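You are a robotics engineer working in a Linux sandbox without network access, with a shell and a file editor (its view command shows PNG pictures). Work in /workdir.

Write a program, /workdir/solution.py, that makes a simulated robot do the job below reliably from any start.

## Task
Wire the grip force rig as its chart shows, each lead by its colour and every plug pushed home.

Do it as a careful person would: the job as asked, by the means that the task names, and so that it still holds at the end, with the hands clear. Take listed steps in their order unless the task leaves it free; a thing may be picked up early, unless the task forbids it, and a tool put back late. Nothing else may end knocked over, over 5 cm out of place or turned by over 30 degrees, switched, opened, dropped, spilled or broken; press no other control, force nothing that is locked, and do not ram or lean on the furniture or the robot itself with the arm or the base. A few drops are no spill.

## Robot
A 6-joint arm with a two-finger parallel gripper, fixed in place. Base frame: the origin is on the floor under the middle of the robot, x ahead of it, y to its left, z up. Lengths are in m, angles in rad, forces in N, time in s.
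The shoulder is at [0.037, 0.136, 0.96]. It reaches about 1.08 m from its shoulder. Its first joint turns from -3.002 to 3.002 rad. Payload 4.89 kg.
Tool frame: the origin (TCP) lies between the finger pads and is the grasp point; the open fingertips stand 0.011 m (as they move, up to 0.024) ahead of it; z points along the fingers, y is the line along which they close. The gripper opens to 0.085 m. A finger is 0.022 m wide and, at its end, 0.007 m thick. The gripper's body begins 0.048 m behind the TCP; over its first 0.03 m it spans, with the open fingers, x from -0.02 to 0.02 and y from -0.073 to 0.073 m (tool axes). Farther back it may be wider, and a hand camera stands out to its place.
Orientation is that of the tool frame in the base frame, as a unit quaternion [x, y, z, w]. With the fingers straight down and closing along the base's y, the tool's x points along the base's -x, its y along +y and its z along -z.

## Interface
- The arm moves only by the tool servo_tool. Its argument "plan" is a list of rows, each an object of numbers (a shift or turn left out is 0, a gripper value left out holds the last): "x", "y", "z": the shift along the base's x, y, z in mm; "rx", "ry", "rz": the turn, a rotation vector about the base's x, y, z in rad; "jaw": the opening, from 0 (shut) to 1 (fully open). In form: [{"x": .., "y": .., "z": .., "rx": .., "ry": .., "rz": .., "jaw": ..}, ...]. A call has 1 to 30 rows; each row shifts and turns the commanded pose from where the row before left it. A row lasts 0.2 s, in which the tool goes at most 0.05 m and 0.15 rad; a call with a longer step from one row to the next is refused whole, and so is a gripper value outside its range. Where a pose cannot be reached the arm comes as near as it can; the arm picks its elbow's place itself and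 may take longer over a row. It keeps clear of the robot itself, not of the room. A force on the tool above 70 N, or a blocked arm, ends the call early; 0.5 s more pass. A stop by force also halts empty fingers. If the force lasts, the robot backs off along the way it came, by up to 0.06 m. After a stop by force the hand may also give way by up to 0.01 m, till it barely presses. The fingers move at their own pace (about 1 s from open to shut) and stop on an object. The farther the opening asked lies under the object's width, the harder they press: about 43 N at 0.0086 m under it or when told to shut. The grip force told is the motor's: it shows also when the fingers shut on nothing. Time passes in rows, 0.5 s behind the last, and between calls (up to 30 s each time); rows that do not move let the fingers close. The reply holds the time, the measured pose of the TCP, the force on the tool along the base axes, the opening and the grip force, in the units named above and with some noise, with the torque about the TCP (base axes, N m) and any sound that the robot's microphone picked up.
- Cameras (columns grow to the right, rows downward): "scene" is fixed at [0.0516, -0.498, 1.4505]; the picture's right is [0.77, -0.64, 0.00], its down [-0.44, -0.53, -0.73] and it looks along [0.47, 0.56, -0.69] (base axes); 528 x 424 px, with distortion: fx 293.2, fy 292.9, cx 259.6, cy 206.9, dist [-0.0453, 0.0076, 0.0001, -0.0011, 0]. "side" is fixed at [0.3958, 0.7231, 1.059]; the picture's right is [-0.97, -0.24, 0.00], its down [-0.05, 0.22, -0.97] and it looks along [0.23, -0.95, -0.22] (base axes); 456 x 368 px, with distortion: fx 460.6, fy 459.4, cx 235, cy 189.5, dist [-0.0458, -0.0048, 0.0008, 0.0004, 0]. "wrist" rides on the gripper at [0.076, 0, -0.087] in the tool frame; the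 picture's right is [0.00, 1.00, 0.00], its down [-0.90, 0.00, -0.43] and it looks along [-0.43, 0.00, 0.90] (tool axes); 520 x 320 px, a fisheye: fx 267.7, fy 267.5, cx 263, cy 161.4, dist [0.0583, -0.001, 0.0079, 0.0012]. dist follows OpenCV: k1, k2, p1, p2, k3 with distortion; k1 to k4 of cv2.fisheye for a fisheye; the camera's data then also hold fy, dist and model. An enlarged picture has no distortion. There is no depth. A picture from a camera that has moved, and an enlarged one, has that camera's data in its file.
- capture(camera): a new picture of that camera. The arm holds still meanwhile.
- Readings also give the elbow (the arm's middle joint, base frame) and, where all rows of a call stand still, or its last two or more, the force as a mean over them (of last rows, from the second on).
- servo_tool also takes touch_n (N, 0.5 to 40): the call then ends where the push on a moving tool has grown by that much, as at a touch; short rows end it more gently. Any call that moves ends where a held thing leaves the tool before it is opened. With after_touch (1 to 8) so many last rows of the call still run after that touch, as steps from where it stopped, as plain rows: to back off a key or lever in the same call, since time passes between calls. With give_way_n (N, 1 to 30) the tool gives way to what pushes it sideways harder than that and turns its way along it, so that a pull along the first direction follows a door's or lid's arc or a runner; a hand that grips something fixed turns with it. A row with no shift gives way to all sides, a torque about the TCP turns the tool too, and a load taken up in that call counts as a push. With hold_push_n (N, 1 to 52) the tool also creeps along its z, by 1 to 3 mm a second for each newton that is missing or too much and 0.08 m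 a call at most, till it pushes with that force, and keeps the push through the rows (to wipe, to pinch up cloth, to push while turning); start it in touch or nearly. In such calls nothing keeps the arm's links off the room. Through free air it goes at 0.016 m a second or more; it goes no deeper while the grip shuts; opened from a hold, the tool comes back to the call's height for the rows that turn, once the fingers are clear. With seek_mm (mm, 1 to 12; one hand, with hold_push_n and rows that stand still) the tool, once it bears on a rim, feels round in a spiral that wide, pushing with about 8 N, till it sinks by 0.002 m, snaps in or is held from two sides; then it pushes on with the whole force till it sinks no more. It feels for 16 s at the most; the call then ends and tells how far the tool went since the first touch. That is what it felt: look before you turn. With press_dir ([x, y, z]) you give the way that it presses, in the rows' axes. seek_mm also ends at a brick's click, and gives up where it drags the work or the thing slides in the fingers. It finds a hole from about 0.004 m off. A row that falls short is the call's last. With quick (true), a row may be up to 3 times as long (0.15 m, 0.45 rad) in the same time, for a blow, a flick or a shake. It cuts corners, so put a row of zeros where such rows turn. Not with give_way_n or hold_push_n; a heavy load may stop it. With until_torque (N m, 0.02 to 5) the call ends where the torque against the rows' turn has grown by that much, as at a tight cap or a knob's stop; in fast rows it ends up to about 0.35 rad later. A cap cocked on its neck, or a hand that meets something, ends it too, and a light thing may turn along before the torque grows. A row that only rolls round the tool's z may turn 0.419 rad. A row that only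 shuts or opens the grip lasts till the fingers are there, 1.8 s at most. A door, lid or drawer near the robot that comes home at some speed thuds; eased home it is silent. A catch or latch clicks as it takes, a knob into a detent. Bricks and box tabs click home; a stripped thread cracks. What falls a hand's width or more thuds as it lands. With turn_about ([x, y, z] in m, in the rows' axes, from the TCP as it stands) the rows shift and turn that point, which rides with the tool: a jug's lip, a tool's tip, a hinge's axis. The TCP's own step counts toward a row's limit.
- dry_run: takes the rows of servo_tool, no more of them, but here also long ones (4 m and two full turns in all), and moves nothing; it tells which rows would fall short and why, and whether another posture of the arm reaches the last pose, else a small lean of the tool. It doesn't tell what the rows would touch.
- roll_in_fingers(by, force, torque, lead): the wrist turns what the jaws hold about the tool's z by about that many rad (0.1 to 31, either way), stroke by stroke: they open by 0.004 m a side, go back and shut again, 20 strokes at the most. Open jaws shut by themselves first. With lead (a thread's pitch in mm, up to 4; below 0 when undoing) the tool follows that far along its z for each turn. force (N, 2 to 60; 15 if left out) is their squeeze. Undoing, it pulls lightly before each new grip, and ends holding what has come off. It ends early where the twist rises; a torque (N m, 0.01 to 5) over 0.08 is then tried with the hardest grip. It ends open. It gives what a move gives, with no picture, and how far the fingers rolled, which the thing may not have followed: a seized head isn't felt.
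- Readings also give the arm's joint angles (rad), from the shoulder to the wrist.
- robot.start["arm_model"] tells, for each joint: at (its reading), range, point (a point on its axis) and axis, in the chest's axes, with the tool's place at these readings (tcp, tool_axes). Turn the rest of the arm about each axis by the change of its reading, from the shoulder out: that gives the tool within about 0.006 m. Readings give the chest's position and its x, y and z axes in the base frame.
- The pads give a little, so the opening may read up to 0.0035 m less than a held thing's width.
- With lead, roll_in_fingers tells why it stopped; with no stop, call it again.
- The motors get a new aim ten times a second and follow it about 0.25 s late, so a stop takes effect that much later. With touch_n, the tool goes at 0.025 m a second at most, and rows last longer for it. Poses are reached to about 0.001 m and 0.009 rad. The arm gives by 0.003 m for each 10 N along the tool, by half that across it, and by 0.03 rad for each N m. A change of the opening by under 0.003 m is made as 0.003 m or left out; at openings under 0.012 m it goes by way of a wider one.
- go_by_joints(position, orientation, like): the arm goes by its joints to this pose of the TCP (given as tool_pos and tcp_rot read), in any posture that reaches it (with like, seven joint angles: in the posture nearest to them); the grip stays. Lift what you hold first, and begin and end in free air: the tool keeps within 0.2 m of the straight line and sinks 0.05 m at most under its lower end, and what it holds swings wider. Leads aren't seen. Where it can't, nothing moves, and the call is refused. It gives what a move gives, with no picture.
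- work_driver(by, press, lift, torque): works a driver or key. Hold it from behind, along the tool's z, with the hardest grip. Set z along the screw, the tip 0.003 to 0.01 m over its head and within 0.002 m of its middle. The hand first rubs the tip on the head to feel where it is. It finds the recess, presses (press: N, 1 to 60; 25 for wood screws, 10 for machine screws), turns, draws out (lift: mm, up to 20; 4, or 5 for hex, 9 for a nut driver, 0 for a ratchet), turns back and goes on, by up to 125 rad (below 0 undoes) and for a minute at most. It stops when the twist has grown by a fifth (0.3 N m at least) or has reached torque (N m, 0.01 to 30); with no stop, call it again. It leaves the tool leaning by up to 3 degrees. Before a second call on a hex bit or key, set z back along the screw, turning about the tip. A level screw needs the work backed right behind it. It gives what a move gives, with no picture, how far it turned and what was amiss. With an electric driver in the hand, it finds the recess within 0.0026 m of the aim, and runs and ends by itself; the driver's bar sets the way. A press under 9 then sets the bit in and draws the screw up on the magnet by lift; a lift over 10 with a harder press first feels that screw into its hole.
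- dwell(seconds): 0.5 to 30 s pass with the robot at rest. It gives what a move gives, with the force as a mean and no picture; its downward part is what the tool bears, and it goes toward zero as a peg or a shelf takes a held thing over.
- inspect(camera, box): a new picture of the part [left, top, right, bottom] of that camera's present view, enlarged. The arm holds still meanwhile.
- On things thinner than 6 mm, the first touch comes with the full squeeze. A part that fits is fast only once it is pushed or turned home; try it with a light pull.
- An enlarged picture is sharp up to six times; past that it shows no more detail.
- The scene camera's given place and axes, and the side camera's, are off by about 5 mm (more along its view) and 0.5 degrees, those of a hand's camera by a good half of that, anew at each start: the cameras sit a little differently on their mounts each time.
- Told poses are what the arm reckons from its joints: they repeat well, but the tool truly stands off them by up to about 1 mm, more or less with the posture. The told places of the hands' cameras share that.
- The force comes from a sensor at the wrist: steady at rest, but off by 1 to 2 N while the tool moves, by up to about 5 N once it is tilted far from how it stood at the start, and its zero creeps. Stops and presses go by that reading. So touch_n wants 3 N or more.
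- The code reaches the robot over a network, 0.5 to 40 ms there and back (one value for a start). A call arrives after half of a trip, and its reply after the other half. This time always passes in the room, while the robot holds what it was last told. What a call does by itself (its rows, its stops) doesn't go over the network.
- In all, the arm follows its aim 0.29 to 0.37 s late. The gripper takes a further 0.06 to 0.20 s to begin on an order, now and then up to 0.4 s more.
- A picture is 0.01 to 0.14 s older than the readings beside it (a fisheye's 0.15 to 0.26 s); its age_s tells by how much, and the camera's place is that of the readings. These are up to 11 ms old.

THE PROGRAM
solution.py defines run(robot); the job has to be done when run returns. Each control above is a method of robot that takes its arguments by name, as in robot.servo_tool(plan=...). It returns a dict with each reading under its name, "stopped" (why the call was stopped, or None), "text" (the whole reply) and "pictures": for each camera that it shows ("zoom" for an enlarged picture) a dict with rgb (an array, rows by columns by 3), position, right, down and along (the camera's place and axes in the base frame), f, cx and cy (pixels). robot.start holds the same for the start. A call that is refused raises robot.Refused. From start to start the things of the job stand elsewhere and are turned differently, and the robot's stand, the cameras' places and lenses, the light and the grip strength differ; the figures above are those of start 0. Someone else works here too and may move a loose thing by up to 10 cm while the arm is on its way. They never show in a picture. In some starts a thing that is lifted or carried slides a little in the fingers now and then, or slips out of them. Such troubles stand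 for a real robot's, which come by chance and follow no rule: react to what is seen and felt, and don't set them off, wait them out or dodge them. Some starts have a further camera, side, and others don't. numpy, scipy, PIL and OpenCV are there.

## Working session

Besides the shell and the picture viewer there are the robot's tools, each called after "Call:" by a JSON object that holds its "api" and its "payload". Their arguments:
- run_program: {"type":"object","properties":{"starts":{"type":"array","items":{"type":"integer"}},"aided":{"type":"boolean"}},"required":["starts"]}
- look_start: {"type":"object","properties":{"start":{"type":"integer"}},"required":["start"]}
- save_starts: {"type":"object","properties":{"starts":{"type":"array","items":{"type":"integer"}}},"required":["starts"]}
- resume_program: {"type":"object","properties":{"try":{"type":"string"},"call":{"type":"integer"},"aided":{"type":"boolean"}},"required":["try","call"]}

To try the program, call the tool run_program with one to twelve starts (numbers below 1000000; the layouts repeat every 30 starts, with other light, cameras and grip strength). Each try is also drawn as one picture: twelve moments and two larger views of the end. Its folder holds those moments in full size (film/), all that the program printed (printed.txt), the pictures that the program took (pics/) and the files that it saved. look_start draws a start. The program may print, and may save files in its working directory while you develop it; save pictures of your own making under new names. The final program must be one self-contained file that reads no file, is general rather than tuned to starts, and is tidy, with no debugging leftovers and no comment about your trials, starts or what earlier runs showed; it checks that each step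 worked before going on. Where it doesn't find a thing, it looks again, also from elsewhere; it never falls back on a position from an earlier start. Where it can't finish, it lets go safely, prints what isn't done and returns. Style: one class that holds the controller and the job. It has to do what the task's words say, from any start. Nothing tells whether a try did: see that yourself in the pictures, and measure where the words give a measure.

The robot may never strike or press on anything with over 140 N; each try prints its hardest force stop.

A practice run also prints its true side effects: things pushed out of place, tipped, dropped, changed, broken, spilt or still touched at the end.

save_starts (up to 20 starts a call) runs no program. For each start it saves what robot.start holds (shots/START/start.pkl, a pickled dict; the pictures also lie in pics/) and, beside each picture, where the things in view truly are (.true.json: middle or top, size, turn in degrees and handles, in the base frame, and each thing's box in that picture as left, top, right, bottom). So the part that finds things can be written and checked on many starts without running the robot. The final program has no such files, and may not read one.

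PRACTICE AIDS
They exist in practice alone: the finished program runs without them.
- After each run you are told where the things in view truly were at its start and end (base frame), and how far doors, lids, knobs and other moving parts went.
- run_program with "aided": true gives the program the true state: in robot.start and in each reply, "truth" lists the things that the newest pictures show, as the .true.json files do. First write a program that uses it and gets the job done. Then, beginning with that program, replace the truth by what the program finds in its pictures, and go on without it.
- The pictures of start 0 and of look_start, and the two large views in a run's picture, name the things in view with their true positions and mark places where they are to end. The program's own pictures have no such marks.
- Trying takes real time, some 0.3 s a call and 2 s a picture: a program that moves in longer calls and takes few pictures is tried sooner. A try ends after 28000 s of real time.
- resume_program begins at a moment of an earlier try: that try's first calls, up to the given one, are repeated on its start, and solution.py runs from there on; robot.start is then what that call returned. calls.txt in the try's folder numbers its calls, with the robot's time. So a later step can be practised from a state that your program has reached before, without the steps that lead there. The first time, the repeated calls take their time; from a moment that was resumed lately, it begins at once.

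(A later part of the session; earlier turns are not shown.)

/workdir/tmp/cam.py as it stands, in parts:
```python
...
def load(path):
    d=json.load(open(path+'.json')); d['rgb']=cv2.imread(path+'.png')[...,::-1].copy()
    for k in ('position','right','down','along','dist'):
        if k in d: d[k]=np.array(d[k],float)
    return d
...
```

View /workdir/runs/021_start109/film.png

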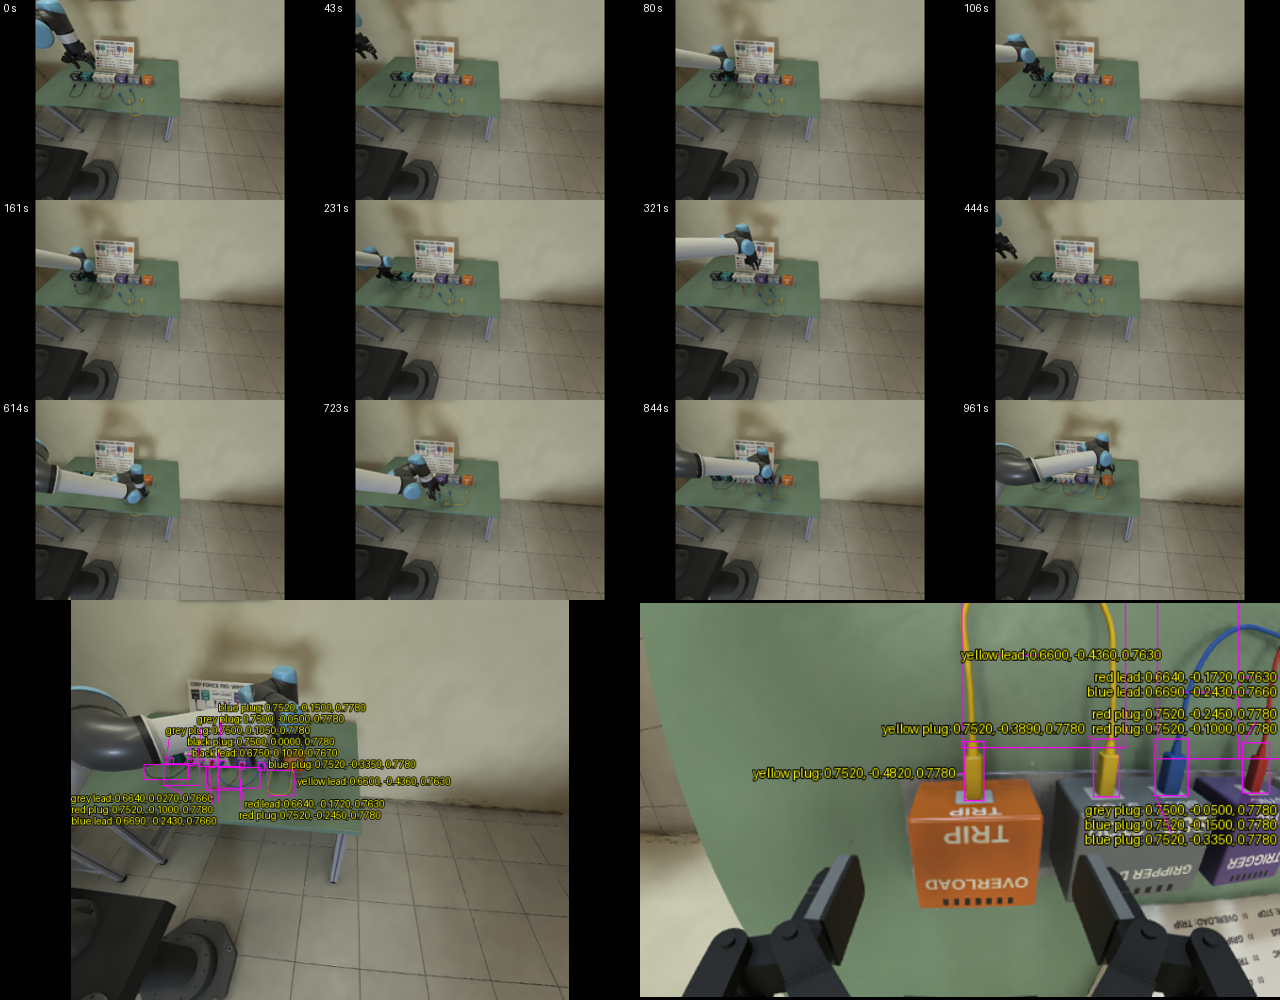

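Call:
{"api": "run_program", "payload": {"starts": [112,113,114,115,116,117,118,119,120,121,122,123], "aided": false}}

```text
start 112: the program ran to its end; ended at 801 s after 439 calls; force stops 0; side effects: none; picture: runs/022_start112/film.png
truly, at the start (base frame, m): black lead middle [0.686, 0.118, 0.743]; black plug middle [0.788, 0.137, 0.746], turned -108.0 degrees; black plug middle [0.757, 0.042, 0.746], turned -108.0 degrees; grey lead middle [0.567, -0.09, 0.743]; grey plug middle [0.641, -0.018, 0.745], turned -75.0 degrees; grey plug middle [0.668, -0.114, 0.745], turned -75.0 degrees; red lead middle [0.668, -0.173, 0.743]; red plug middle [0.735, -0.099, 0.746], turned -64.0 degrees; red plug middle [0.778, -0.189, 0.746], turned -64.0 degrees; blue lead middle [0.595, -0.244, 0.743]; blue plug middle [0.699, -0.228, 0.746], turned -109.0 degrees; blue plug middle [0.666, -0.322, 0.746], turned -109.0 degrees; yellow lead middle [0.547, -0.402, 0.743]; yellow plug middle [0.653, -0.398, 0.746], turned -116.0 degrees; yellow plug middle [0.61, -0.488, 0.746], turned -116.0 degrees
truly, at the end (base frame, m): black lead middle [0.725, 0.107, 0.767]; black plug middle [0.8, 0.215, 0.778], turned -89.0 degrees; black plug middle [0.8, 0.0, 0.778], turned -91.0 degrees; grey lead middle [0.714, 0.028, 0.766]; grey plug middle [0.8, 0.105, 0.778], turned -90.0 degrees; grey plug middle [0.8, -0.05, 0.778], turned -90.0 degrees; red lead middle [0.715, -0.164, 0.764]; red plug middle [0.802, -0.1, 0.778], turned -90.0 degrees; red plug middle [0.802, -0.245, 0.778], turned -90.0 degrees; blue lead middle [0.719, -0.242, 0.768]; blue plug middle [0.802, -0.15, 0.778], turned -90.0 degrees; blue plug middle [0.802, -0.335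, 0.778], turned -91.0 degrees; yellow lead middle [0.71, -0.436, 0.764]; yellow plug middle [0.802, -0.389, 0.778], turned -90.0 degrees; yellow plug middle [0.802, -0.482, 0.778], turned -90.0 degrees; wiring chart middle [1.048, -0.148, 0.873], turned -91.0 degrees

start 113: the program ran to its end; ended at 810 s after 451 calls; force stops 0; side effects: none; picture: runs/022_start113/film.png
truly, at the start (base frame, m): black lead middle [0.576, 0.287, 0.743]; black plug middle [0.68, 0.287, 0.746], turned -119.0 degrees; black plug middle [0.632, 0.199, 0.746], turned -119.0 degrees; grey lead middle [0.641, 0.071, 0.743]; grey plug middle [0.728, 0.128, 0.745], turned -85.0 degrees; grey plug middle [0.737, 0.029, 0.745], turned -85.0 degrees; red lead middle [0.58, -0.065, 0.743]; red plug middle [0.681, -0.034, 0.746], turned -101.0 degrees; red plug middle [0.663, -0.133, 0.746], turned -101.0 degrees; blue lead middle [0.58, -0.185, 0.743]; blue plug middle [0.686, -0.191, 0.746], turned -121.0 degrees; blue plug middle [0.634, -0.276, 0.746], turned -121.0 degrees; yellow lead middle [0.631, -0.443, 0.743]; yellow plug middle [0.72, -0.384, 0.746], turned -84.0 degrees; yellow plug middle [0.73, -0.483, 0.746], turned -84.0 degrees
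truly, at the end (base frame, m): black lead middle [0.675, 0.158, 0.769]; black plug middle [0.75, 0.265, 0.778], turned -89.0 degrees; black plug middle [0.75, 0.05, 0.778], turned -91.0 degrees; grey lead middle [0.665, 0.077, 0.764]; grey plug middle [0.75, 0.155, 0.778], turned -89.0 degrees; grey plug middle [0.75, 0.0, 0.778], turned -91.0 degrees; red lead middle [0.665, -0.12, 0.759]; red plug middle [0.752, -0.05, 0.778], turned -90.0 degrees; red plug middle [0.752, -0.195, 0.778], turned -90.0 degrees; blue lead middle [0.669, -0.192, 0.766]; blue plug middle [0.752, -0.1, 0.778], turned -90.0 degrees; blue plug middle [0.752, -0.285, 0.778], turned -91.0 degrees; yellow lead middle [0.66, -0.385, 0.763]; yellow plug middle [0.752, -0.339, 0.778], turned -90.0 degrees; yellow plug middle [0.752, -0.432, 0.778], turned -90.0 degrees; wiring chart middle [1.012, -0.065, 0.873], turned -75.0 degrees

start 114: the program ran to its end; ended at 805 s after 439 calls; force stops 0; side effects: none; picture: runs/022_start114/film.png
truly, at the start (base frame, m): black lead middle [0.658, 0.149, 0.743]; black plug middle [0.714, 0.237, 0.746], turned -61.0 degrees; black plug middle [0.762, 0.15, 0.746], turned -61.0 degrees; grey lead middle [0.661, -0.011, 0.743]; grey plug middle [0.733, 0.064, 0.745], turned -72.0 degrees; grey plug middle [0.763, -0.031, 0.745], turned -72.0 degrees; red lead middle [0.721, -0.128, 0.743]; red plug middle [0.82, -0.082, 0.746], turned -95.0 degrees; red plug middle [0.811, -0.181, 0.746], turned -95.0 degrees; blue lead middle [0.628, -0.226, 0.743]; blue plug middle [0.698, -0.147, 0.747], turned -70.0 degrees; blue plug middle [0.733, -0.241, 0.746], turned -70.0 degrees; yellow lead middle [0.645, -0.396, 0.743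]; yellow plug middle [0.751, -0.384, 0.746], turned -111.0 degrees; yellow plug middle [0.714, -0.477, 0.746], turned -111.0 degrees
truly, at the end (base frame, m): black lead middle [0.775, 0.107, 0.769]; black plug middle [0.85, 0.215, 0.778], turned -89.0 degrees; black plug middle [0.85, 0.0, 0.778], turned -91.0 degrees; grey lead middle [0.765, 0.028, 0.764]; grey plug middle [0.85, 0.105, 0.778], turned -89.0 degrees; grey plug middle [0.85, -0.05, 0.778], turned -90.0 degrees; red lead middle [0.764, -0.177, 0.763]; red plug middle [0.852, -0.1, 0.778], turned -90.0 degrees; red plug middle [0.852, -0.245, 0.778], turned -90.0 degrees; blue lead middle [0.769, -0.242, 0.767]; blue plug middle [0.852, -0.15, 0.778], turned -90.0 degrees; blue plug middle [0.852, -0.335, 0.778], turned -91.0 degrees; yellow lead middle [0.76, -0.436, 0.763]; yellow plug middle [0.852, -0.389, 0.778], turned -90.0 degrees; yellow plug middle [0.852, -0.482, 0.778], turned -90.0 degrees; wiring chart middle [1.13, -0.168, 0.873], turned -70.0 degrees

start 115: the program ran to its end; ended at 890 s after 469 calls; force stops 0; side effects: none; picture: runs/022_start115/film.png
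truly, at the start (base frame, m): black lead middle [0.524, 0.116, 0.743]; black plug middle [0.628, 0.109, 0.746], turned -122.0 degrees; black plug middle [0.575, 0.025, 0.746], turned -122.0 degrees; grey lead middle [0.555, -0.028, 0.743]; grey plug middle [0.663, -0.027, 0.745], turned -122.0 degrees; grey plug middle [0.609, -0.112, 0.745], turned -122.0 degrees; red lead middle [0.622, -0.23, 0.743]; red plug middle [0.717, -0.183, 0.746], turned -92.0 degrees; red plug middle [0.714, -0.283, 0.746], turned -92.0 degrees; blue lead middle [0.569, -0.303, 0.744]; blue plug middle [0.647, -0.232, 0.747], turned -76.0 degrees; blue plug middle [0.671, -0.329, 0.746], turned -75.0 degrees; yellow lead middle [0.532, -0.454, 0.743]; yellow plug middle [0.632, -0.419, 0.746], turned -99.0 degrees; yellow plug middle [0.616, -0.518, 0.746], turned -99.0 degrees
truly, at the end (base frame, m): black lead middle [0.675, 0.008, 0.769]; black plug middle [0.75, 0.115, 0.778], turned -90.0 degrees; black plug middle [0.75, -0.1, 0.778], turned -90.0 degrees; grey lead middle [0.665, -0.078, 0.764]; grey plug middle [0.75, 0.005, 0.778], turned -90.0 degrees; grey plug middle [0.75, -0.15, 0.778], turned -91.0 degrees; red lead middle [0.664, -0.273, 0.763]; red plug middle [0.752, -0.2, 0.778], turned -90.0 degrees; red plug middle [0.752, -0.345, 0.778], turned -90.0 degrees; blue lead middle [0.669, -0.342, 0.767]; blue plug middle [0.752, -0.25, 0.778], turned -89.0 degrees; blue plug middle [0.752, -0.435, 0.778], turned -91.0 degrees; yellow lead middle [0.66, -0.536, 0.763]; yellow plug middle [0.752, -0.489, 0.778], turned -90.0 degrees; yellow plug middle [0.752, -0.582, 0.778], turned -90.0 degrees

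start 116: the program ran to its end; ended at 778 s after 435 calls; force stops 0; side effects: none; picture: runs/022_start116/film.png
truly, at the start (base frame, m): black lead middle [0.729, 0.209, 0.743]; black plug middle [0.814, 0.27, 0.746], turned -83.0 degrees; black plug middle [0.826, 0.171, 0.746], turned -83.0 degrees; grey lead middle [0.66, 0.046, 0.743]; grey plug middle [0.764, 0.056, 0.745], turned -113.0 degrees; grey plug middle [0.728, -0.027, 0.745], turned -106.0 degrees; red lead middle [0.722, -0.099, 0.743]; red plug middle [0.822, -0.063, 0.746], turned -98.0 degrees; red plug middle [0.808, -0.162, 0.746], turned -98.0 degrees; blue lead middle [0.712, -0.3, 0.743]; blue plug middle [0.784, -0.232, 0.746], turned -71.0 degrees; blue plug middle [0.817, -0.326, 0.746], turned -71.0 degrees; yellow lead middle [0.631, -0.365, 0.743]; yellow plug middle [0.738, -0.368, 0.746], turned -120.0 degrees; yellow plug middle [0.687, -0.455, 0.746], turned -120.0 degrees
truly, at the end (base frame, m): black lead middle [0.775, 0.107, 0.769]; black plug middle [0.85, 0.215, 0.778], turned -90.0 degrees; black plug middle [0.85, 0.0, 0.778], turned -91.0 degrees; grey lead middle [0.765, 0.028, 0.764]; grey plug middle [0.85, 0.105, 0.778], turned -89.0 degrees; grey plug middle [0.85, -0.05, 0.778], turned -91.0 degrees; red lead middle [0.765, -0.169, 0.759]; red plug middle [0.852, -0.1, 0.778], turned -90.0 degrees; red plug middle [0.852, -0.245, 0.778], turned -90.0 degrees; blue lead middle [0.771, -0.239, 0.767]; blue plug middle [0.852, -0.15, 0.779], turned -90.0 degrees; blue plug middle [0.852, -0.335, 0.778], turned -91.0 degrees; yellow lead middle [0.76, -0.436, 0.763]; yellow plug middle [0.852, -0.389, 0.778], turned -90.0 degrees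; yellow plug middle [0.852, -0.482, 0.778], turned -90.0 degrees; wiring chart middle [1.178, -0.177, 0.873], turned -86.0 degrees

start 117: the program ran to its end; ended at 898 s after 472 calls; force stops 0; side effects: none; picture: runs/022_start117/film.png
truly, at the start (base frame, m): black lead middle [0.575, 0.25, 0.743]; black plug middle [0.679, 0.244, 0.746], turned -122.0 degrees; black plug middle [0.626, 0.159, 0.746], turned -122.0 degrees; grey lead middle [0.558, -0.011, 0.744]; grey plug middle [0.657, 0.022, 0.746], turned -99.0 degrees; grey plug middle [0.638, -0.076, 0.745], turned -100.0 degrees; red lead middle [0.624, -0.004, 0.743]; red plug middle [0.706, 0.063, 0.746], turned -79.0 degrees; red plug middle [0.726, -0.035, 0.746], turned -79.0 degrees; blue lead middle [0.6, -0.258, 0.743]; blue plug middle [0.692, -0.206, 0.746], turned -89.0 degrees; blue plug middle [0.694, -0.306, 0.746], turned -89.0 degrees; yellow lead middle [0.588, -0.458, 0.743]; yellow plug middle [0.646, -0.369, 0.746], turned -61.0 degrees; yellow plug middle [0.694, -0.456, 0.746], turned -61.0 degrees
truly, at the end (base frame, m): black lead middle [0.675, 0.157, 0.769]; black plug middle [0.75, 0.264, 0.778], turned -89.0 degrees; black plug middle [0.75, 0.05, 0.778], turned -91.0 degrees; grey lead middle [0.664, 0.076, 0.764]; grey plug middle [0.749, 0.154, 0.777], turned -87.0 degrees; grey plug middle [0.75, 0.0, 0.779], turned -91.0 degrees; red lead middle [0.664, -0.123, 0.764]; red plug middle [0.752, -0.05, 0.778], turned -90.0 degrees; red plug middle [0.752, -0.195, 0.778], turned -90.0 degrees; blue lead middle [0.669, -0.192, 0.764]; blue plug middle [0.752, -0.1, 0.778], turned -90.0 degrees; blue plug middle [0.752, -0.285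, 0.778], turned -91.0 degrees; yellow lead middle [0.66, -0.386, 0.763]; yellow plug middle [0.752, -0.339, 0.778], turned -90.0 degrees; yellow plug middle [0.752, -0.432, 0.778], turned -90.0 degrees; wiring chart middle [0.963, -0.201, 0.873], turned -90.0 degrees

start 118: the program ran to its end; ended at 752 s after 428 calls; force stops 0; side effects: none; picture: runs/022_start118/film.png
truly, at the start (base frame, m): black lead middle [0.576, 0.149, 0.743]; black plug middle [0.679, 0.165, 0.746], turned -109.0 degrees; black plug middle [0.645, 0.071, 0.746], turned -109.0 degrees; grey lead middle [0.65, -0.056, 0.743]; grey plug middle [0.722, 0.019, 0.745], turned -73.0 degrees; grey plug middle [0.752, -0.076, 0.745], turned -73.0 degrees; red lead middle [0.656, -0.182, 0.743]; red plug middle [0.748, -0.13, 0.746], turned -88.0 degrees; red plug middle [0.751, -0.23, 0.746], turned -88.0 degrees; blue lead middle [0.53, -0.179, 0.742]; blue plug middle [0.636, -0.18, 0.746], turned -118.0 degrees; blue plug middle [0.588, -0.267, 0.746], turned -118.0 degrees; yellow lead middle [0.648, -0.524, 0.743]; yellow plug middle [0.704, -0.434, 0.746], turned -60.0 degrees; yellow plug middle [0.754, -0.52, 0.746], turned -60.0 degrees
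truly, at the end (base frame, m): black lead middle [0.725, 0.058, 0.77]; black plug middle [0.8, 0.165, 0.778], turned -89.0 degrees; black plug middle [0.8, -0.05, 0.778], turned -91.0 degrees; grey lead middle [0.715, -0.022, 0.764]; grey plug middle [0.8, 0.055, 0.778], turned -90.0 degrees; grey plug middle [0.8, -0.1, 0.778], turned -91.0 degrees; red lead middle [0.714, -0.222, 0.763]; red plug middle [0.802, -0.15, 0.778], turned -90.0 degrees; red plug middle [0.802, -0.295, 0.778], turned -90.0 degrees; blue lead middle [0.719, -0.292, 0.767]; blue plug middle [0.802, -0.2, 0.778], turned -89.0 degrees; blue plug middle [0.802, -0.385, 0.778], turned -91.0 degrees; yellow lead middle [0.71, -0.485, 0.763]; yellow plug middle [0.802, -0.439, 0.778], turned -91.0 degrees; yellow plug middle [0.802, -0.532, 0.778], turned -90.0 degrees; wiring chart middle [1.076, -0.253, 0.873], turned -98.0 degrees

start 119: the program ran to its end; ended at 888 s after 474 calls; force stops 0; side effects: none; picture: runs/022_start119/film.png
truly, at the start (base frame, m): black lead middle [0.688, 0.199, 0.743]; black plug middle [0.772, 0.26, 0.746], turned -83.0 degrees; black plug middle [0.785, 0.161, 0.746], turned -83.0 degrees; grey lead middle [0.679, 0.049, 0.743]; grey plug middle [0.769, 0.103, 0.745], turned -88.0 degrees; grey plug middle [0.773, 0.003, 0.745], turned -88.0 degrees; red lead middle [0.588, 0.015, 0.744]; red plug middle [0.688, 0.052, 0.746], turned -97.0 degrees; red plug middle [0.674, -0.047, 0.746], turned -98.0 degrees; blue lead middle [0.568, -0.156, 0.743]; blue plug middle [0.656, -0.098, 0.746], turned -85.0 degrees; blue plug middle [0.666, -0.197, 0.746], turned -85.0 degrees; yellow lead middle [0.603, -0.32, 0.743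]; yellow plug middle [0.674, -0.241, 0.746], turned -71.0 degrees; yellow plug middle [0.707, -0.336, 0.746], turned -71.0 degrees
truly, at the end (base frame, m): black lead middle [0.725, 0.158, 0.769]; black plug middle [0.8, 0.265, 0.778], turned -89.0 degrees; black plug middle [0.8, 0.05, 0.778], turned -90.0 degrees; grey lead middle [0.715, 0.077, 0.763]; grey plug middle [0.8, 0.155, 0.778], turned -89.0 degrees; grey plug middle [0.8, 0.0, 0.778], turned -90.0 degrees; red lead middle [0.714, -0.123, 0.764]; red plug middle [0.802, -0.05, 0.778], turned -90.0 degrees; red plug middle [0.802, -0.195, 0.778], turned -90.0 degrees; blue lead middle [0.72, -0.192, 0.763]; blue plug middle [0.802, -0.1, 0.778], turned -89.0 degrees; blue plug middle [0.802, -0.285, 0.778], turned -91.0 degrees; yellow lead middle [0.71, -0.386, 0.764]; yellow plug middle [0.802, -0.339, 0.778], turned -90.0 degrees; yellow plug middle [0.802, -0.432, 0.778], turned -90.0 degrees; wiring chart middle [1.084, -0.201, 0.873], turned -92.0 degrees

start 120: the program ran to its end; ended at 806 s after 444 calls; force stops 0; side effects: none; picture: runs/022_start120/film.png
truly, at the start (base frame, m): black lead middle [0.592, 0.166, 0.743]; black plug middle [0.677, 0.227, 0.746], turned -83.0 degrees; black plug middle [0.689, 0.127, 0.746], turned -83.0 degrees; grey lead middle [0.518, -0.044, 0.743]; grey plug middle [0.614, -0.004, 0.745], turned -96.0 degrees; grey plug middle [0.603, -0.103, 0.745], turned -96.0 degrees; red lead middle [0.607, -0.057, 0.749]; red plug middle [0.683, 0.009, 0.746], turned -76.0 degrees; red plug middle [0.708, -0.088, 0.746], turned -76.0 degrees; blue lead middle [0.57, -0.202, 0.743]; blue plug middle [0.663, -0.15, 0.746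], turned -89.0 degrees; blue plug middle [0.665, -0.25, 0.746], turned -89.0 degrees; yellow lead middle [0.512, -0.353, 0.743]; yellow plug middle [0.599, -0.292, 0.746], turned -84.0 degrees; yellow plug middle [0.61, -0.392, 0.746], turned -84.0 degrees
truly, at the end (base frame, m): black lead middle [0.675, 0.107, 0.77]; black plug middle [0.75, 0.215, 0.778], turned -89.0 degrees; black plug middle [0.75, 0.0, 0.778], turned -90.0 degrees; grey lead middle [0.665, 0.027, 0.764]; grey plug middle [0.75, 0.105, 0.778], turned -89.0 degrees; grey plug middle [0.75, -0.05, 0.778], turned -90.0 degrees; red lead middle [0.665, -0.168, 0.773]; red plug middle [0.752, -0.1, 0.778], turned -90.0 degrees; red plug middle [0.752, -0.245, 0.778], turned -90.0 degrees; blue lead middle [0.669, -0.242, 0.768]; blue plug middle [0.752, -0.15, 0.778], turned -89.0 degrees; blue plug middle [0.752, -0.335, 0.779], turned -90.0 degrees; yellow lead middle [0.66, -0.436, 0.763]; yellow plug middle [0.752, -0.389, 0.778], turned -90.0 degrees; yellow plug middle [0.752, -0.482, 0.778], turned -90.0 degrees; wiring chart middle [0.992, -0.212, 0.873], turned -95.0 degrees

start 121: the program ran to its end; ended at 765 s after 427 calls; force stops 0; side effects: none; picture: runs/022_start121/film.png
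truly, at the start (base frame, m): black lead middle [0.695, 0.205, 0.743]; black plug middle [0.798, 0.224, 0.746], turned -108.0 degrees; black plug middle [0.767, 0.129, 0.746], turned -108.0 degrees; grey lead middle [0.709, 0.04, 0.743]; grey plug middle [0.809, 0.069, 0.745], turned -103.0 degrees; grey plug middle [0.787, -0.029, 0.745], turned -103.0 degrees; red lead middle [0.644, -0.106, 0.743]; red plug middle [0.747, -0.082, 0.746], turned -105.0 degrees; red plug middle [0.722, -0.179, 0.746], turned -105.0 degrees; blue lead middle [0.682, -0.342, 0.743]; blue plug middle [0.741, -0.254, 0.746], turned -62.0 degrees; blue plug middle [0.788, -0.342, 0.746], turned -62.0 degrees; yellow lead middle [0.619, -0.381, 0.744]; yellow plug middle [0.699, -0.311, 0.746], turned -77.0 degrees; yellow plug middle [0.721, -0.409, 0.746], turned -78.0 degrees
truly, at the end (base frame, m): black lead middle [0.775, 0.107, 0.769]; black plug middle [0.85, 0.215, 0.778], turned -89.0 degrees; black plug middle [0.85, 0.0, 0.778], turned -90.0 degrees; grey lead middle [0.765, 0.028, 0.764]; grey plug middle [0.85, 0.105, 0.778], turned -90.0 degrees; grey plug middle [0.85, -0.05, 0.778], turned -91.0 degrees; red lead middle [0.763, -0.173, 0.765]; red plug middle [0.852, -0.1, 0.778], turned -90.0 degrees; red plug middle [0.852, -0.245, 0.778], turned -90.0 degrees; blue lead middle [0.769, -0.242, 0.765]; blue plug middle [0.852, -0.15, 0.778], turned -89.0 degrees; blue plug middle [0.852, -0.335, 0.778], turned -91.0 degrees; yellow lead middle [0.76, -0.436, 0.764]; yellow plug middle [0.852, -0.389, 0.778], turned -90.0 degrees; yellow plug middle [0.852, -0.482, 0.778], turned -90.0 degrees

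start 122: the program ran to its end; ended at 832 s after 458 calls; force stops 0; side effects: none; picture: runs/022_start122/film.png
truly, at the start (base frame, m): black lead middle [0.658, 0.173, 0.743]; black plug middle [0.72, 0.256, 0.746], turned -65.0 degrees; black plug middle [0.762, 0.165, 0.746], turned -65.0 degrees; grey lead middle [0.593, -0.093, 0.743]; grey plug middle [0.683, -0.04, 0.745], turned -89.0 degrees; grey plug middle [0.685, -0.141, 0.745], turned -88.0 degrees; red lead middle [0.699, -0.149, 0.743]; red plug middle [0.786, -0.088, 0.746], turned -83.0 degrees; red plug middle [0.798, -0.188, 0.746], turned -83.0 degrees; blue lead middle [0.556, -0.263, 0.743]; blue plug middle [0.645, -0.205, 0.746], turned -85.0 degrees; blue plug middle [0.653, -0.305, 0.746], turned -85.0 degrees; yellow lead middle [0.692, -0.367, 0.743]; yellow plug middle [0.788, -0.321, 0.746], turned -93.0 degrees; yellow plug middle [0.783, -0.421, 0.746], turned -93.0 degrees
truly, at the end (base frame, m): black lead middle [0.725, 0.108, 0.767]; black plug middle [0.8, 0.215, 0.778], turned -90.0 degrees; black plug middle [0.8, 0.0, 0.778], turned -91.0 degrees; grey lead middle [0.714, 0.028, 0.768]; grey plug middle [0.8, 0.105, 0.778], turned -90.0 degrees; grey plug middle [0.8, -0.05, 0.779], turned -90.0 degrees; red lead middle [0.714, -0.172, 0.763]; red plug middle [0.802, -0.1, 0.778], turned -90.0 degrees; red plug middle [0.802, -0.245, 0.778], turned -90.0 degrees; blue lead middle [0.719, -0.242, 0.767]; blue plug middle [0.802, -0.15, 0.778], turned -90.0 degrees; blue plug middle [0.802, -0.335, 0.778], turned -91.0 degrees; yellow lead middle [0.71, -0.436, 0.763]; yellow plug middle [0.802, -0.389, 0.778], turned -90.0 degrees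; yellow plug middle [0.802, -0.482, 0.778], turned -90.0 degrees; wiring chart middle [1.061, -0.136, 0.873], turned -81.0 degrees

start 123: the program ran to its end; ended at 771 s after 438 calls; force stops 0; side effects: none; picture: runs/022_start123/film.png
truly, at the start (base frame, m): black lead middle [0.505, 0.084, 0.743]; black plug middle [0.571, 0.165, 0.746], turned -68.0 degrees; black plug middle [0.609, 0.073, 0.746], turned -68.0 degrees; grey lead middle [0.62, -0.023, 0.743]; grey plug middle [0.709, 0.031, 0.745], turned -88.0 degrees; grey plug middle [0.713, -0.069, 0.745], turned -88.0 degrees; red lead middle [0.618, -0.234, 0.743]; red plug middle [0.676, -0.146, 0.746], turned -61.0 degrees; red plug middle [0.725, -0.234, 0.746], turned -61.0 degrees; blue lead middle [0.582, -0.356, 0.743]; blue plug middle [0.652, -0.287, 0.746], turned -76.0 degrees; blue plug middle [0.691, -0.372, 0.746], turned -75.0 degrees; yellow lead middle [0.626, -0.452, 0.743]; yellow plug middle [0.732, -0.445, 0.746], turned -115.0 degrees; yellow plug middle [0.691, -0.536, 0.746], turned -115.0 degrees
truly, at the end (base frame, m): black lead middle [0.675, 0.057, 0.769]; black plug middle [0.75, 0.165, 0.778], turned -89.0 degrees; black plug middle [0.75, -0.05, 0.778], turned -90.0 degrees; grey lead middle [0.665, -0.023, 0.764]; grey plug middle [0.75, 0.055, 0.778], turned -89.0 degrees; grey plug middle [0.75, -0.1, 0.778], turned -90.0 degrees; red lead middle [0.664, -0.222, 0.763]; red plug middle [0.752, -0.15, 0.778], turned -90.0 degrees; red plug middle [0.752, -0.295, 0.778], turned -90.0 degrees; blue lead middle [0.669, -0.292, 0.767]; blue plug middle [0.752, -0.2, 0.778], turned -90.0 degrees; blue plug middle [0.752,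 -0.385, 0.778], turned -90.0 degrees; yellow lead middle [0.66, -0.486, 0.763]; yellow plug middle [0.752, -0.439, 0.778], turned -90.0 degrees; yellow plug middle [0.752, -0.532, 0.778], turned -90.0 degrees
```

Call:
{"api": "run_program", "payload": {"starts": [124,125,126,127,128,129], "aided": false}}

```text
start 124: the program ran to its end; ended at 759 s after 423 calls; force stops 0; side effects: none; picture: runs/023_start124/film.png
truly, at the start (base frame, m): black lead middle [0.598, 0.129, 0.743]; black plug middle [0.68, 0.194, 0.746], turned -80.0 degrees; black plug middle [0.697, 0.095, 0.747], turned -81.0 degrees; grey lead middle [0.681, 0.097, 0.743]; grey plug middle [0.785, 0.11, 0.745], turned -112.0 degrees; grey plug middle [0.748, 0.017, 0.745], turned -112.0 degrees; red lead middle [0.718, -0.076, 0.743]; red plug middle [0.822, -0.057, 0.746], turned -107.0 degrees; red plug middle [0.793, -0.152, 0.746], turned -107.0 degrees; blue lead middle [0.662, -0.277, 0.743]; blue plug middle [0.713, -0.184, 0.746], turned -57.0 degrees; blue plug middle [0.767, -0.268, 0.746], turned -57.0 degrees; yellow lead middle [0.703, -0.388, 0.743]; yellow plug middle [0.806, -0.362, 0.746], turned -104.0 degrees; yellow plug middle [0.782, -0.459, 0.746], turned -104.0 degrees
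truly, at the end (base frame, m): black lead middle [0.774, 0.157, 0.769]; black plug middle [0.85, 0.264, 0.778], turned -89.0 degrees; black plug middle [0.85, 0.051, 0.778], turned -92.0 degrees; grey lead middle [0.765, 0.077, 0.766]; grey plug middle [0.85, 0.155, 0.778], turned -90.0 degrees; grey plug middle [0.85, 0.0, 0.779], turned -90.0 degrees; red lead middle [0.764, -0.123, 0.764]; red plug middle [0.852, -0.05, 0.778], turned -90.0 degrees; red plug middle [0.852, -0.195, 0.778], turned -90.0 degrees; blue lead middle [0.768, -0.192, 0.767]; blue plug middle [0.852, -0.1, 0.778], turned -90.0 degrees; blue plug middle [0.851, -0.285, 0.778], turned -91.0 degrees; yellow lead middle [0.76, -0.386, 0.763]; yellow plug middle [0.852, -0.339, 0.778], turned -90.0 degrees; yellow plug middle [0.852, -0.432, 0.778], turned -90.0 degrees; wiring chart middle [1.135, -0.179, 0.873], turned -93.0 degrees

start 125: the program ran to its end; ended at 912 s after 481 calls; force stops 0; side effects: none; picture: runs/023_start125/film.png
truly, at the start (base frame, m): black lead middle [0.546, 0.169, 0.743]; black plug middle [0.614, 0.248, 0.746], turned -70.0 degrees; black plug middle [0.649, 0.154, 0.746], turned -70.0 degrees; grey lead middle [0.586, -0.105, 0.744]; grey plug middle [0.657, -0.029, 0.745], turned -72.0 degrees; grey plug middle [0.688, -0.124, 0.745], turned -72.0 degrees; red lead middle [0.625, -0.137, 0.743]; red plug middle [0.715, -0.081, 0.746], turned -86.0 degrees; red plug middle [0.722, -0.181, 0.746], turned -86.0 degrees; blue lead middle [0.571, -0.322, 0.743]; blue plug middle [0.651, -0.252, 0.746], turned -77.0 degrees; blue plug middle [0.673, -0.35, 0.746], turned -77.0 degrees; yellow lead middle [0.576, -0.483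, 0.743]; yellow plug middle [0.648, -0.405, 0.746], turned -71.0 degrees; yellow plug middle [0.68, -0.499, 0.746], turned -71.0 degrees
truly, at the end (base frame, m): black lead middle [0.676, 0.107, 0.767]; black plug middle [0.75, 0.215, 0.778], turned -90.0 degrees; black plug middle [0.75, 0.0, 0.778], turned -91.0 degrees; grey lead middle [0.664, 0.026, 0.767]; grey plug middle [0.75, 0.104, 0.778], turned -88.0 degrees; grey plug middle [0.75, -0.05, 0.778], turned -90.0 degrees; red lead middle [0.664, -0.174, 0.762]; red plug middle [0.752, -0.1, 0.778], turned -90.0 degrees; red plug middle [0.752, -0.245, 0.778], turned -90.0 degrees; blue lead middle [0.669, -0.242, 0.768]; blue plug middle [0.752, -0.15, 0.778], turned -90.0 degrees; blue plug middle [0.752, -0.335, 0.778], turned -91.0 degrees; yellow lead middle [0.66, -0.436, 0.764]; yellow plug middle [0.752, -0.389, 0.778], turned -90.0 degrees; yellow plug middle [0.752, -0.482, 0.778], turned -90.0 degrees

start 126: the program ran to its end; ended at 808 s after 434 calls; force stops 0; side effects: none; picture: runs/023_start126/film.png
truly, at the start (base frame, m): black lead middle [0.705, 0.13, 0.743]; black plug middle [0.793, 0.185, 0.746], turned -87.0 degrees; black plug middle [0.799, 0.085, 0.746], turned -87.0 degrees; grey lead middle [0.721, -0.031, 0.743]; grey plug middle [0.81, 0.024, 0.745], turned -87.0 degrees; grey plug middle [0.814, -0.076, 0.745], turned -87.0 degrees; red lead middle [0.728, -0.265, 0.743]; red plug middle [0.795, -0.183, 0.746], turned -67.0 degrees; red plug middle [0.834, -0.275, 0.746], turned -67.0 degrees; blue lead middle [0.608, -0.255, 0.743]; blue plug middle [0.685, -0.182, 0.746], turned -75.0 degrees; blue plug middle [0.711,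 -0.279, 0.746], turned -75.0 degrees; yellow lead middle [0.609, -0.436, 0.743]; yellow plug middle [0.715, -0.428, 0.746], turned -114.0 degrees; yellow plug middle [0.674, -0.519, 0.746], turned -114.0 degrees
truly, at the end (base frame, m): black lead middle [0.775, 0.058, 0.769]; black plug middle [0.85, 0.165, 0.778], turned -89.0 degrees; black plug middle [0.85, -0.05, 0.778], turned -90.0 degrees; grey lead middle [0.765, -0.022, 0.763]; grey plug middle [0.85, 0.055, 0.778], turned -90.0 degrees; grey plug middle [0.85, -0.1, 0.778], turned -90.0 degrees; red lead middle [0.764, -0.222, 0.763]; red plug middle [0.852, -0.15, 0.778], turned -90.0 degrees; red plug middle [0.852, -0.295, 0.778], turned -90.0 degrees; blue lead middle [0.769, -0.292, 0.767]; blue plug middle [0.852, -0.2, 0.778], turned -90.0 degrees; blue plug middle [0.852, -0.385, 0.778], turned -91.0 degrees; yellow lead middle [0.76, -0.486, 0.763]; yellow plug middle [0.852, -0.439, 0.778], turned -90.0 degrees; yellow plug middle [0.852, -0.532, 0.778], turned -90.0 degrees

start 127: the program ran to its end; ended at 751 s after 429 calls; force stops 0; side effects: none; picture: runs/023_start127/film.png
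truly, at the start (base frame, m): black lead middle [0.671, 0.08, 0.743]; black plug middle [0.757, 0.139, 0.746], turned -84.0 degrees; black plug middle [0.767, 0.039, 0.746], turned -84.0 degrees; grey lead middle [0.588, -0.061, 0.744]; grey plug middle [0.676, -0.013, 0.745], turned -91.0 degrees; grey plug middle [0.683, -0.104, 0.745], turned -88.0 degrees; red lead middle [0.632, -0.087, 0.743]; red plug middle [0.734, -0.069, 0.746], turned -109.0 degrees; red plug middle [0.707, -0.165, 0.746], turned -108.0 degrees; blue lead middle [0.631, -0.225, 0.743]; blue plug middle [0.737, -0.228, 0.746], turned -120.0 degrees; blue plug middle [0.686, -0.315, 0.746], turned -120.0 degrees; yellow lead middle [0.65, -0.5, 0.743]; yellow plug middle [0.724, -0.424, 0.746], turned -72.0 degrees; yellow plug middle [0.754, -0.519, 0.746], turned -72.0 degrees
truly, at the end (base frame, m): black lead middle [0.726, 0.107, 0.767]; black plug middle [0.8, 0.215, 0.778], turned -90.0 degrees; black plug middle [0.8, 0.0, 0.778], turned -91.0 degrees; grey lead middle [0.714, 0.027, 0.767]; grey plug middle [0.8, 0.105, 0.778], turned -90.0 degrees; grey plug middle [0.8, -0.05, 0.779], turned -90.0 degrees; red lead middle [0.713, -0.173, 0.764]; red plug middle [0.802, -0.1, 0.778], turned -90.0 degrees; red plug middle [0.802, -0.245, 0.778], turned -90.0 degrees; blue lead middle [0.77, -0.251, 0.817]; blue plug middle [0.802, -0.151, 0.778], turned -89.0 degrees; blue plug middle [0.802, -0.335, 0.778], turned -90.0 degrees; yellow lead middle [0.71, -0.436, 0.763]; yellow plug middle [0.802, -0.389, 0.778], turned -90.0 degrees; yellow plug middle [0.802, -0.482, 0.778], turned -90.0 degrees; wiring chart middle [1.091, -0.148, 0.873], turned -87.0 degrees

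start 128: the program ran to its end; ended at 785 s after 448 calls; force stops 0; side effects: none; picture: runs/023_start128/film.png
truly, at the start (base frame, m): black lead middle [0.684, 0.178, 0.743]; black plug middle [0.778, 0.222, 0.746], turned -94.0 degrees; black plug middle [0.772, 0.122, 0.746], turned -94.0 degrees; grey lead middle [0.655, -0.149, 0.744]; grey plug middle [0.733, -0.08, 0.745], turned -77.0 degrees; grey plug middle [0.755, -0.177, 0.745], turned -77.0 degrees; red lead middle [0.613, -0.11, 0.743]; red plug middle [0.684, -0.032, 0.746], turned -70.0 degrees; red plug middle [0.718, -0.126, 0.746], turned -70.0 degrees; blue lead middle [0.631, -0.339, 0.743]; blue plug middle [0.726, -0.292, 0.746], turned -92.0 degrees; blue plug middle [0.722, -0.392, 0.746], turned -92.0 degrees; yellow lead middle [0.688, -0.478, 0.743]; yellow plug middle [0.784, -0.431, 0.746], turned -92.0 degrees; yellow plug middle [0.78, -0.531, 0.746], turned -92.0 degrees
truly, at the end (base frame, m): black lead middle [0.726, 0.057, 0.767]; black plug middle [0.8, 0.165, 0.778], turned -90.0 degrees; black plug middle [0.8, -0.05, 0.778], turned -91.0 degrees; grey lead middle [0.714, -0.023, 0.767]; grey plug middle [0.8, 0.055, 0.778], turned -88.0 degrees; grey plug middle [0.8, -0.1, 0.778], turned -91.0 degrees; red lead middle [0.713, -0.222, 0.765]; red plug middle [0.802, -0.15, 0.778], turned -90.0 degrees; red plug middle [0.802, -0.295, 0.778], turned -90.0 degrees; blue lead middle [0.719, -0.292, 0.765]; blue plug middle [0.802, -0.2, 0.778], turned -90.0 degrees; blue plug middle [0.802, -0.385, 0.778], turned -91.0 degrees; yellow lead middle [0.71, -0.486, 0.764]; yellow plug middle [0.802, -0.439, 0.778], turned -90.0 degrees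; yellow plug middle [0.802, -0.532, 0.778], turned -90.0 degrees; wiring chart middle [1.068, -0.296, 0.873], turned -77.0 degrees

start 129: the program ran to its end; ended at 1033 s after 543 calls; force stops 0; side effects: none; picture: runs/023_start129/film.png
truly, at the start (base frame, m): black lead middle [0.687, 0.1, 0.743]; black plug middle [0.763, 0.17, 0.746], turned -76.0 degrees; black plug middle [0.788, 0.073, 0.746], turned -76.0 degrees; grey lead middle [0.664, -0.068, 0.743]; grey plug middle [0.737, 0.006, 0.745], turned -73.0 degrees; grey plug middle [0.766, -0.089, 0.745], turned -73.0 degrees; red lead middle [0.608, -0.132, 0.744]; red plug middle [0.68, -0.054, 0.746], turned -70.0 degrees; red plug middle [0.713, -0.149, 0.746], turned -71.0 degrees; blue lead middle [0.592, -0.319, 0.744]; blue plug middle [0.686, -0.272, 0.746], turned -91.0 degrees; blue plug middle [0.684, -0.371, 0.747], turned -93.0 degrees; yellow lead middle [0.668, -0.388, 0.743]; yellow plug middle [0.773, -0.374, 0.746], turned -110.0 degrees; yellow plug middle [0.739, -0.467, 0.746], turned -110.0 degrees
truly, at the end (base frame, m): black lead middle [0.725, 0.058, 0.771]; black plug middle [0.8, 0.165, 0.778], turned -89.0 degrees; black plug middle [0.8, -0.05, 0.778], turned -91.0 degrees; grey lead middle [0.714, -0.024, 0.765]; grey plug middle [0.8, 0.054, 0.778], turned -87.0 degrees; grey plug middle [0.8, -0.1, 0.778], turned -90.0 degrees; red lead middle [0.712, -0.222, 0.77]; red plug middle [0.802, -0.15, 0.778], turned -90.0 degrees; red plug middle [0.802, -0.295, 0.778], turned -90.0 degrees; blue lead middle [0.734, -0.311, 0.773]; blue plug middle [0.802, -0.201, 0.778], turned -89.0 degrees; blue plug middle [0.801, -0.386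, 0.778], turned -89.0 degrees; yellow lead middle [0.71, -0.486, 0.761]; yellow plug middle [0.802, -0.439, 0.777], turned -90.0 degrees; yellow plug middle [0.802, -0.532, 0.778], turned -90.0 degrees; wiring chart middle [1.089, -0.21, 0.873], turned -81.0 degrees
```

```bash
cd /workdir && ls runs/021_start109/pics | wc -l; ls runs/021_start109/pics | head -8; ls runs/021_start109/pics | tail -4; f=$(ls runs/021_start109/pics/*.json | tail -1); cat $f | tr -d ' \n' | cut -c1-500; echo; grep -c inspect runs/021_start109/calls.txt
```

```text
222
000_scene.json
000_scene.png
000_side.json
000_side.png
000_wrist.json
000_wrist.png
002_wrist.json
002_wrist.png
553_zoom.json
553_zoom.png
555_zoom.json
555_zoom.png
{"position":[0.6739,-0.4814,0.9803],"right":[0.0337,0.9994,-0.0065],"down":[0.9031,-0.0277,0.4285],"along":[0.428,-0.0202,-0.9035],"f":784.0,"cx":235.7,"cy":450.0,"age_s":0.166}

106
```

```bash
cd /workdir && cat > tmp/t27.py <<'E'
import glob,json,os,numpy as np,cv2,collections
tot=collections.Counter()
for run in sorted(glob.glob('runs/02[123]_*')):
    seq=''
    names=[]
    for f in sorted(glob.glob(run+'/pics/*_zoom.json')):
        j=json.load(open(f)); h=j['position'][2]-.740
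        k='S' if h>.4 else 'c' if abs(h-.215)<.006 else 'k' if abs(h-.24)<.006 else 'h' if h<.175 else '?'
        seq+=k; names.append(f)
    body=seq[seq.index('S'):]
    goes=[g.split('S')[0] for g in body.split('c')[1:]]
    cls=[g.count('h') for g in goes]
    c=collections.Counter(cls); tot.update(c)
    tot['extra_tries']+=len(goes)>10
    print(run[5:],len(goes),dict(sorted(c.items())),'checks',body.count('k'),'odd',body.count('?'), [os.path.basename(names[len(seq)-len(body)+i]) [:3] for i,ch in enumerate(body) if ch=='c' and body[i+1:].split('S')[0].count('h') in (1,2)])
print(tot)
ims=[]
for run in ('023_start127','023_start129'):
    fs=sorted(glob.glob(f'runs/{run}/pics/*_zoom.png'))
    row=[cv2.resize(cv2.imread(f),(300,300),interpolation=cv2.INTER_AREA) for f in fs[-6:-1]]
    ims.append(np.hstack(row))
cv2.imwrite('tmp/m.png',np.vstack(ims))
E
python tmp/t27.py
```

```text
021_start100 10 {3: 10} checks 10 odd 0 []
021_start101 12 {0: 2, 3: 10} checks 10 odd 0 []
021_start102 11 {0: 1, 3: 10} checks 10 odd 0 []
021_start103 12 {0: 1, 1: 1, 3: 10} checks 10 odd 0 ['271']
021_start104 11 {0: 1, 3: 10} checks 10 odd 0 []
021_start105 11 {0: 1, 3: 10} checks 10 odd 0 []
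021_start106 10 {3: 10} checks 10 odd 0 []
021_start107 11 {0: 1, 3: 10} checks 10 odd 0 []
021_start108 10 {3: 10} checks 10 odd 0 []
021_start109 13 {0: 3, 3: 10} checks 10 odd 0 []
021_start110 10 {3: 10} checks 10 odd 0 []
021_start111 10 {3: 10} checks 10 odd 0 []
022_start112 10 {3: 10} checks 10 odd 0 []
022_start113 12 {0: 2, 3: 10} checks 10 odd 0 []
022_start114 11 {0: 1, 3: 10} checks 10 odd 0 []
022_start115 12 {0: 2, 3: 10} checks 10 odd 0 []
022_start116 10 {3: 10} checks 10 odd 0 []
022_start117 12 {0: 2, 3: 10} checks 10 odd 0 []
022_start118 10 {3: 10} checks 10 odd 0 []
022_start119 12 {0: 2, 3: 10} checks 10 odd 0 []
022_start120 10 {3: 10} checks 10 odd 0 []
022_start121 10 {3: 10} checks 10 odd 0 []
022_start122 11 {0: 1, 3: 10} checks 10 odd 0 []
022_start123 10 {3: 10} checks 10 odd 0 []
023_start124 10 {3: 10} checks 10 odd 0 []
023_start125 12 {0: 1, 1: 1, 3: 10} checks 10 odd 0 ['454']
023_start126 10 {3: 10} checks 10 odd 0 []
023_start127 10 {3: 10} checks 10 odd 0 []
023_start128 10 {3: 10} checks 10 odd 0 []
023_start129 14 {0: 3, 1: 1, 3: 10} checks 10 odd 0 ['517']
Counter({3: 300, 0: 24, 'extra_tries': 15, 1: 3})
```

View /workdir/runs/023_start127/film.png

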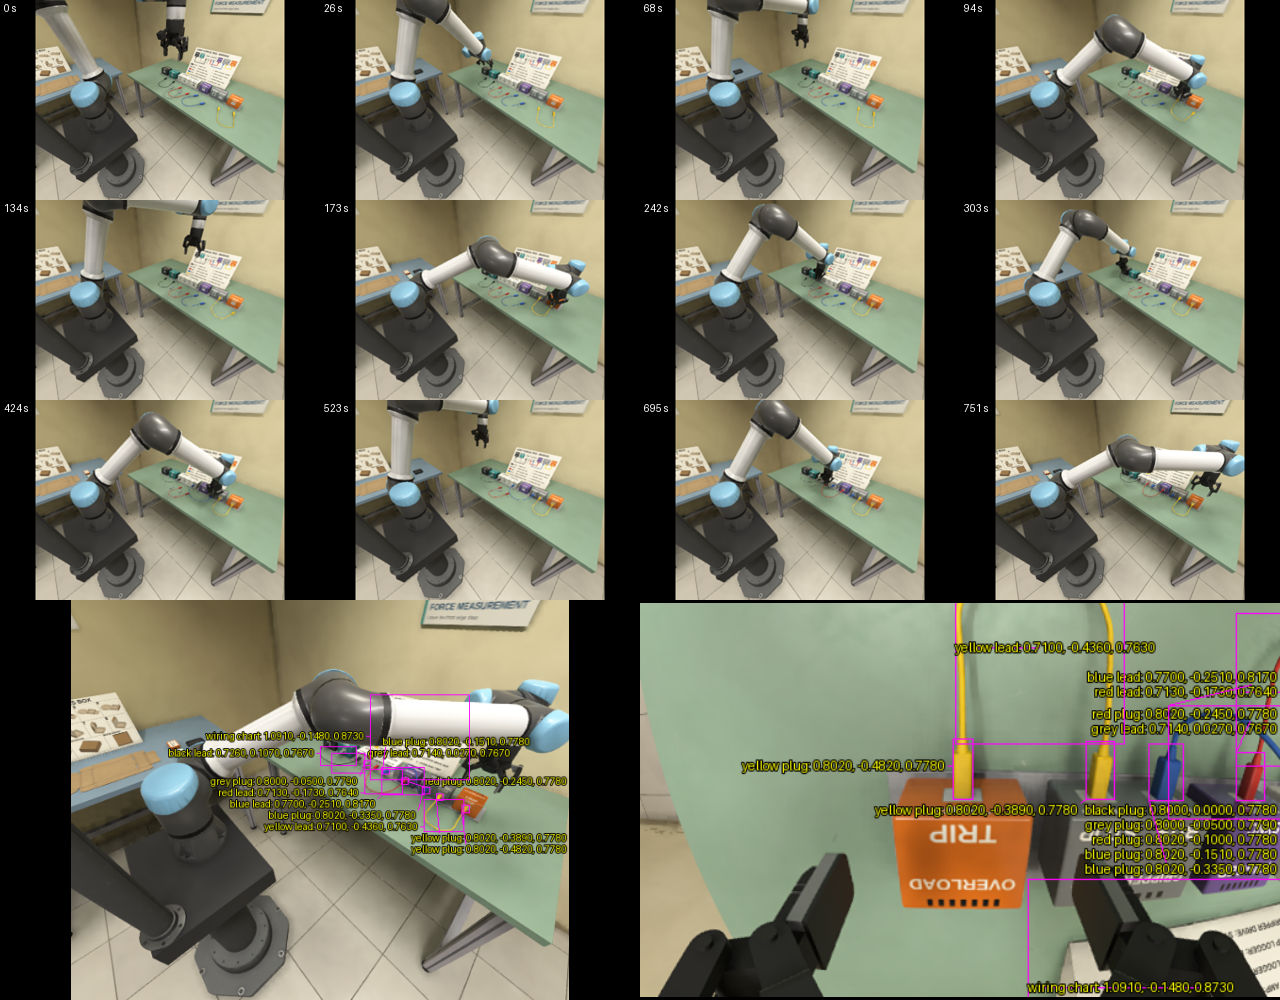

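```bash
cd /workdir && python - <<'E'
import glob,os,cv2,numpy as np
def row(run,pick):
    fs=sorted(glob.glob(f'runs/{run}/pics/*_zoom.png')); out=[]
    for f in pick(fs):
        im=cv2.resize(cv2.imread(f),(260,260),interpolation=cv2.INTER_AREA)
        cv2.putText(im,run[9:]+' '+os.path.basename(f)[:3],(4,16),0,.5,(0,0,255),1); out.append(im)
    return np.hstack(out)
def at(n):
    def p(fs):
        i=[os.path.basename(f)[:3] for f in fs].index(n); return [fs[i],fs[i+1],fs[i+5]]
    return p
a=np.hstack([row('023_start127',lambda fs:fs[-5:-2]),row('021_start103',at('271'))])
b=np.hstack([row('023_start125',at('454')),row('023_start129',at('517'))])
cv2.imwrite('tmp/m.png',np.vstack([a,b])); print('ok')
E
md5sum solution.py runs/023_start129/solution.py; cat runs/02[123]_*/printed.txt | wc -c
```

```text
ok
af74b9ab7e0793120097be0c1c802194  solution.py
af74b9ab7e0793120097be0c1c802194  runs/023_start129/solution.py
0
```

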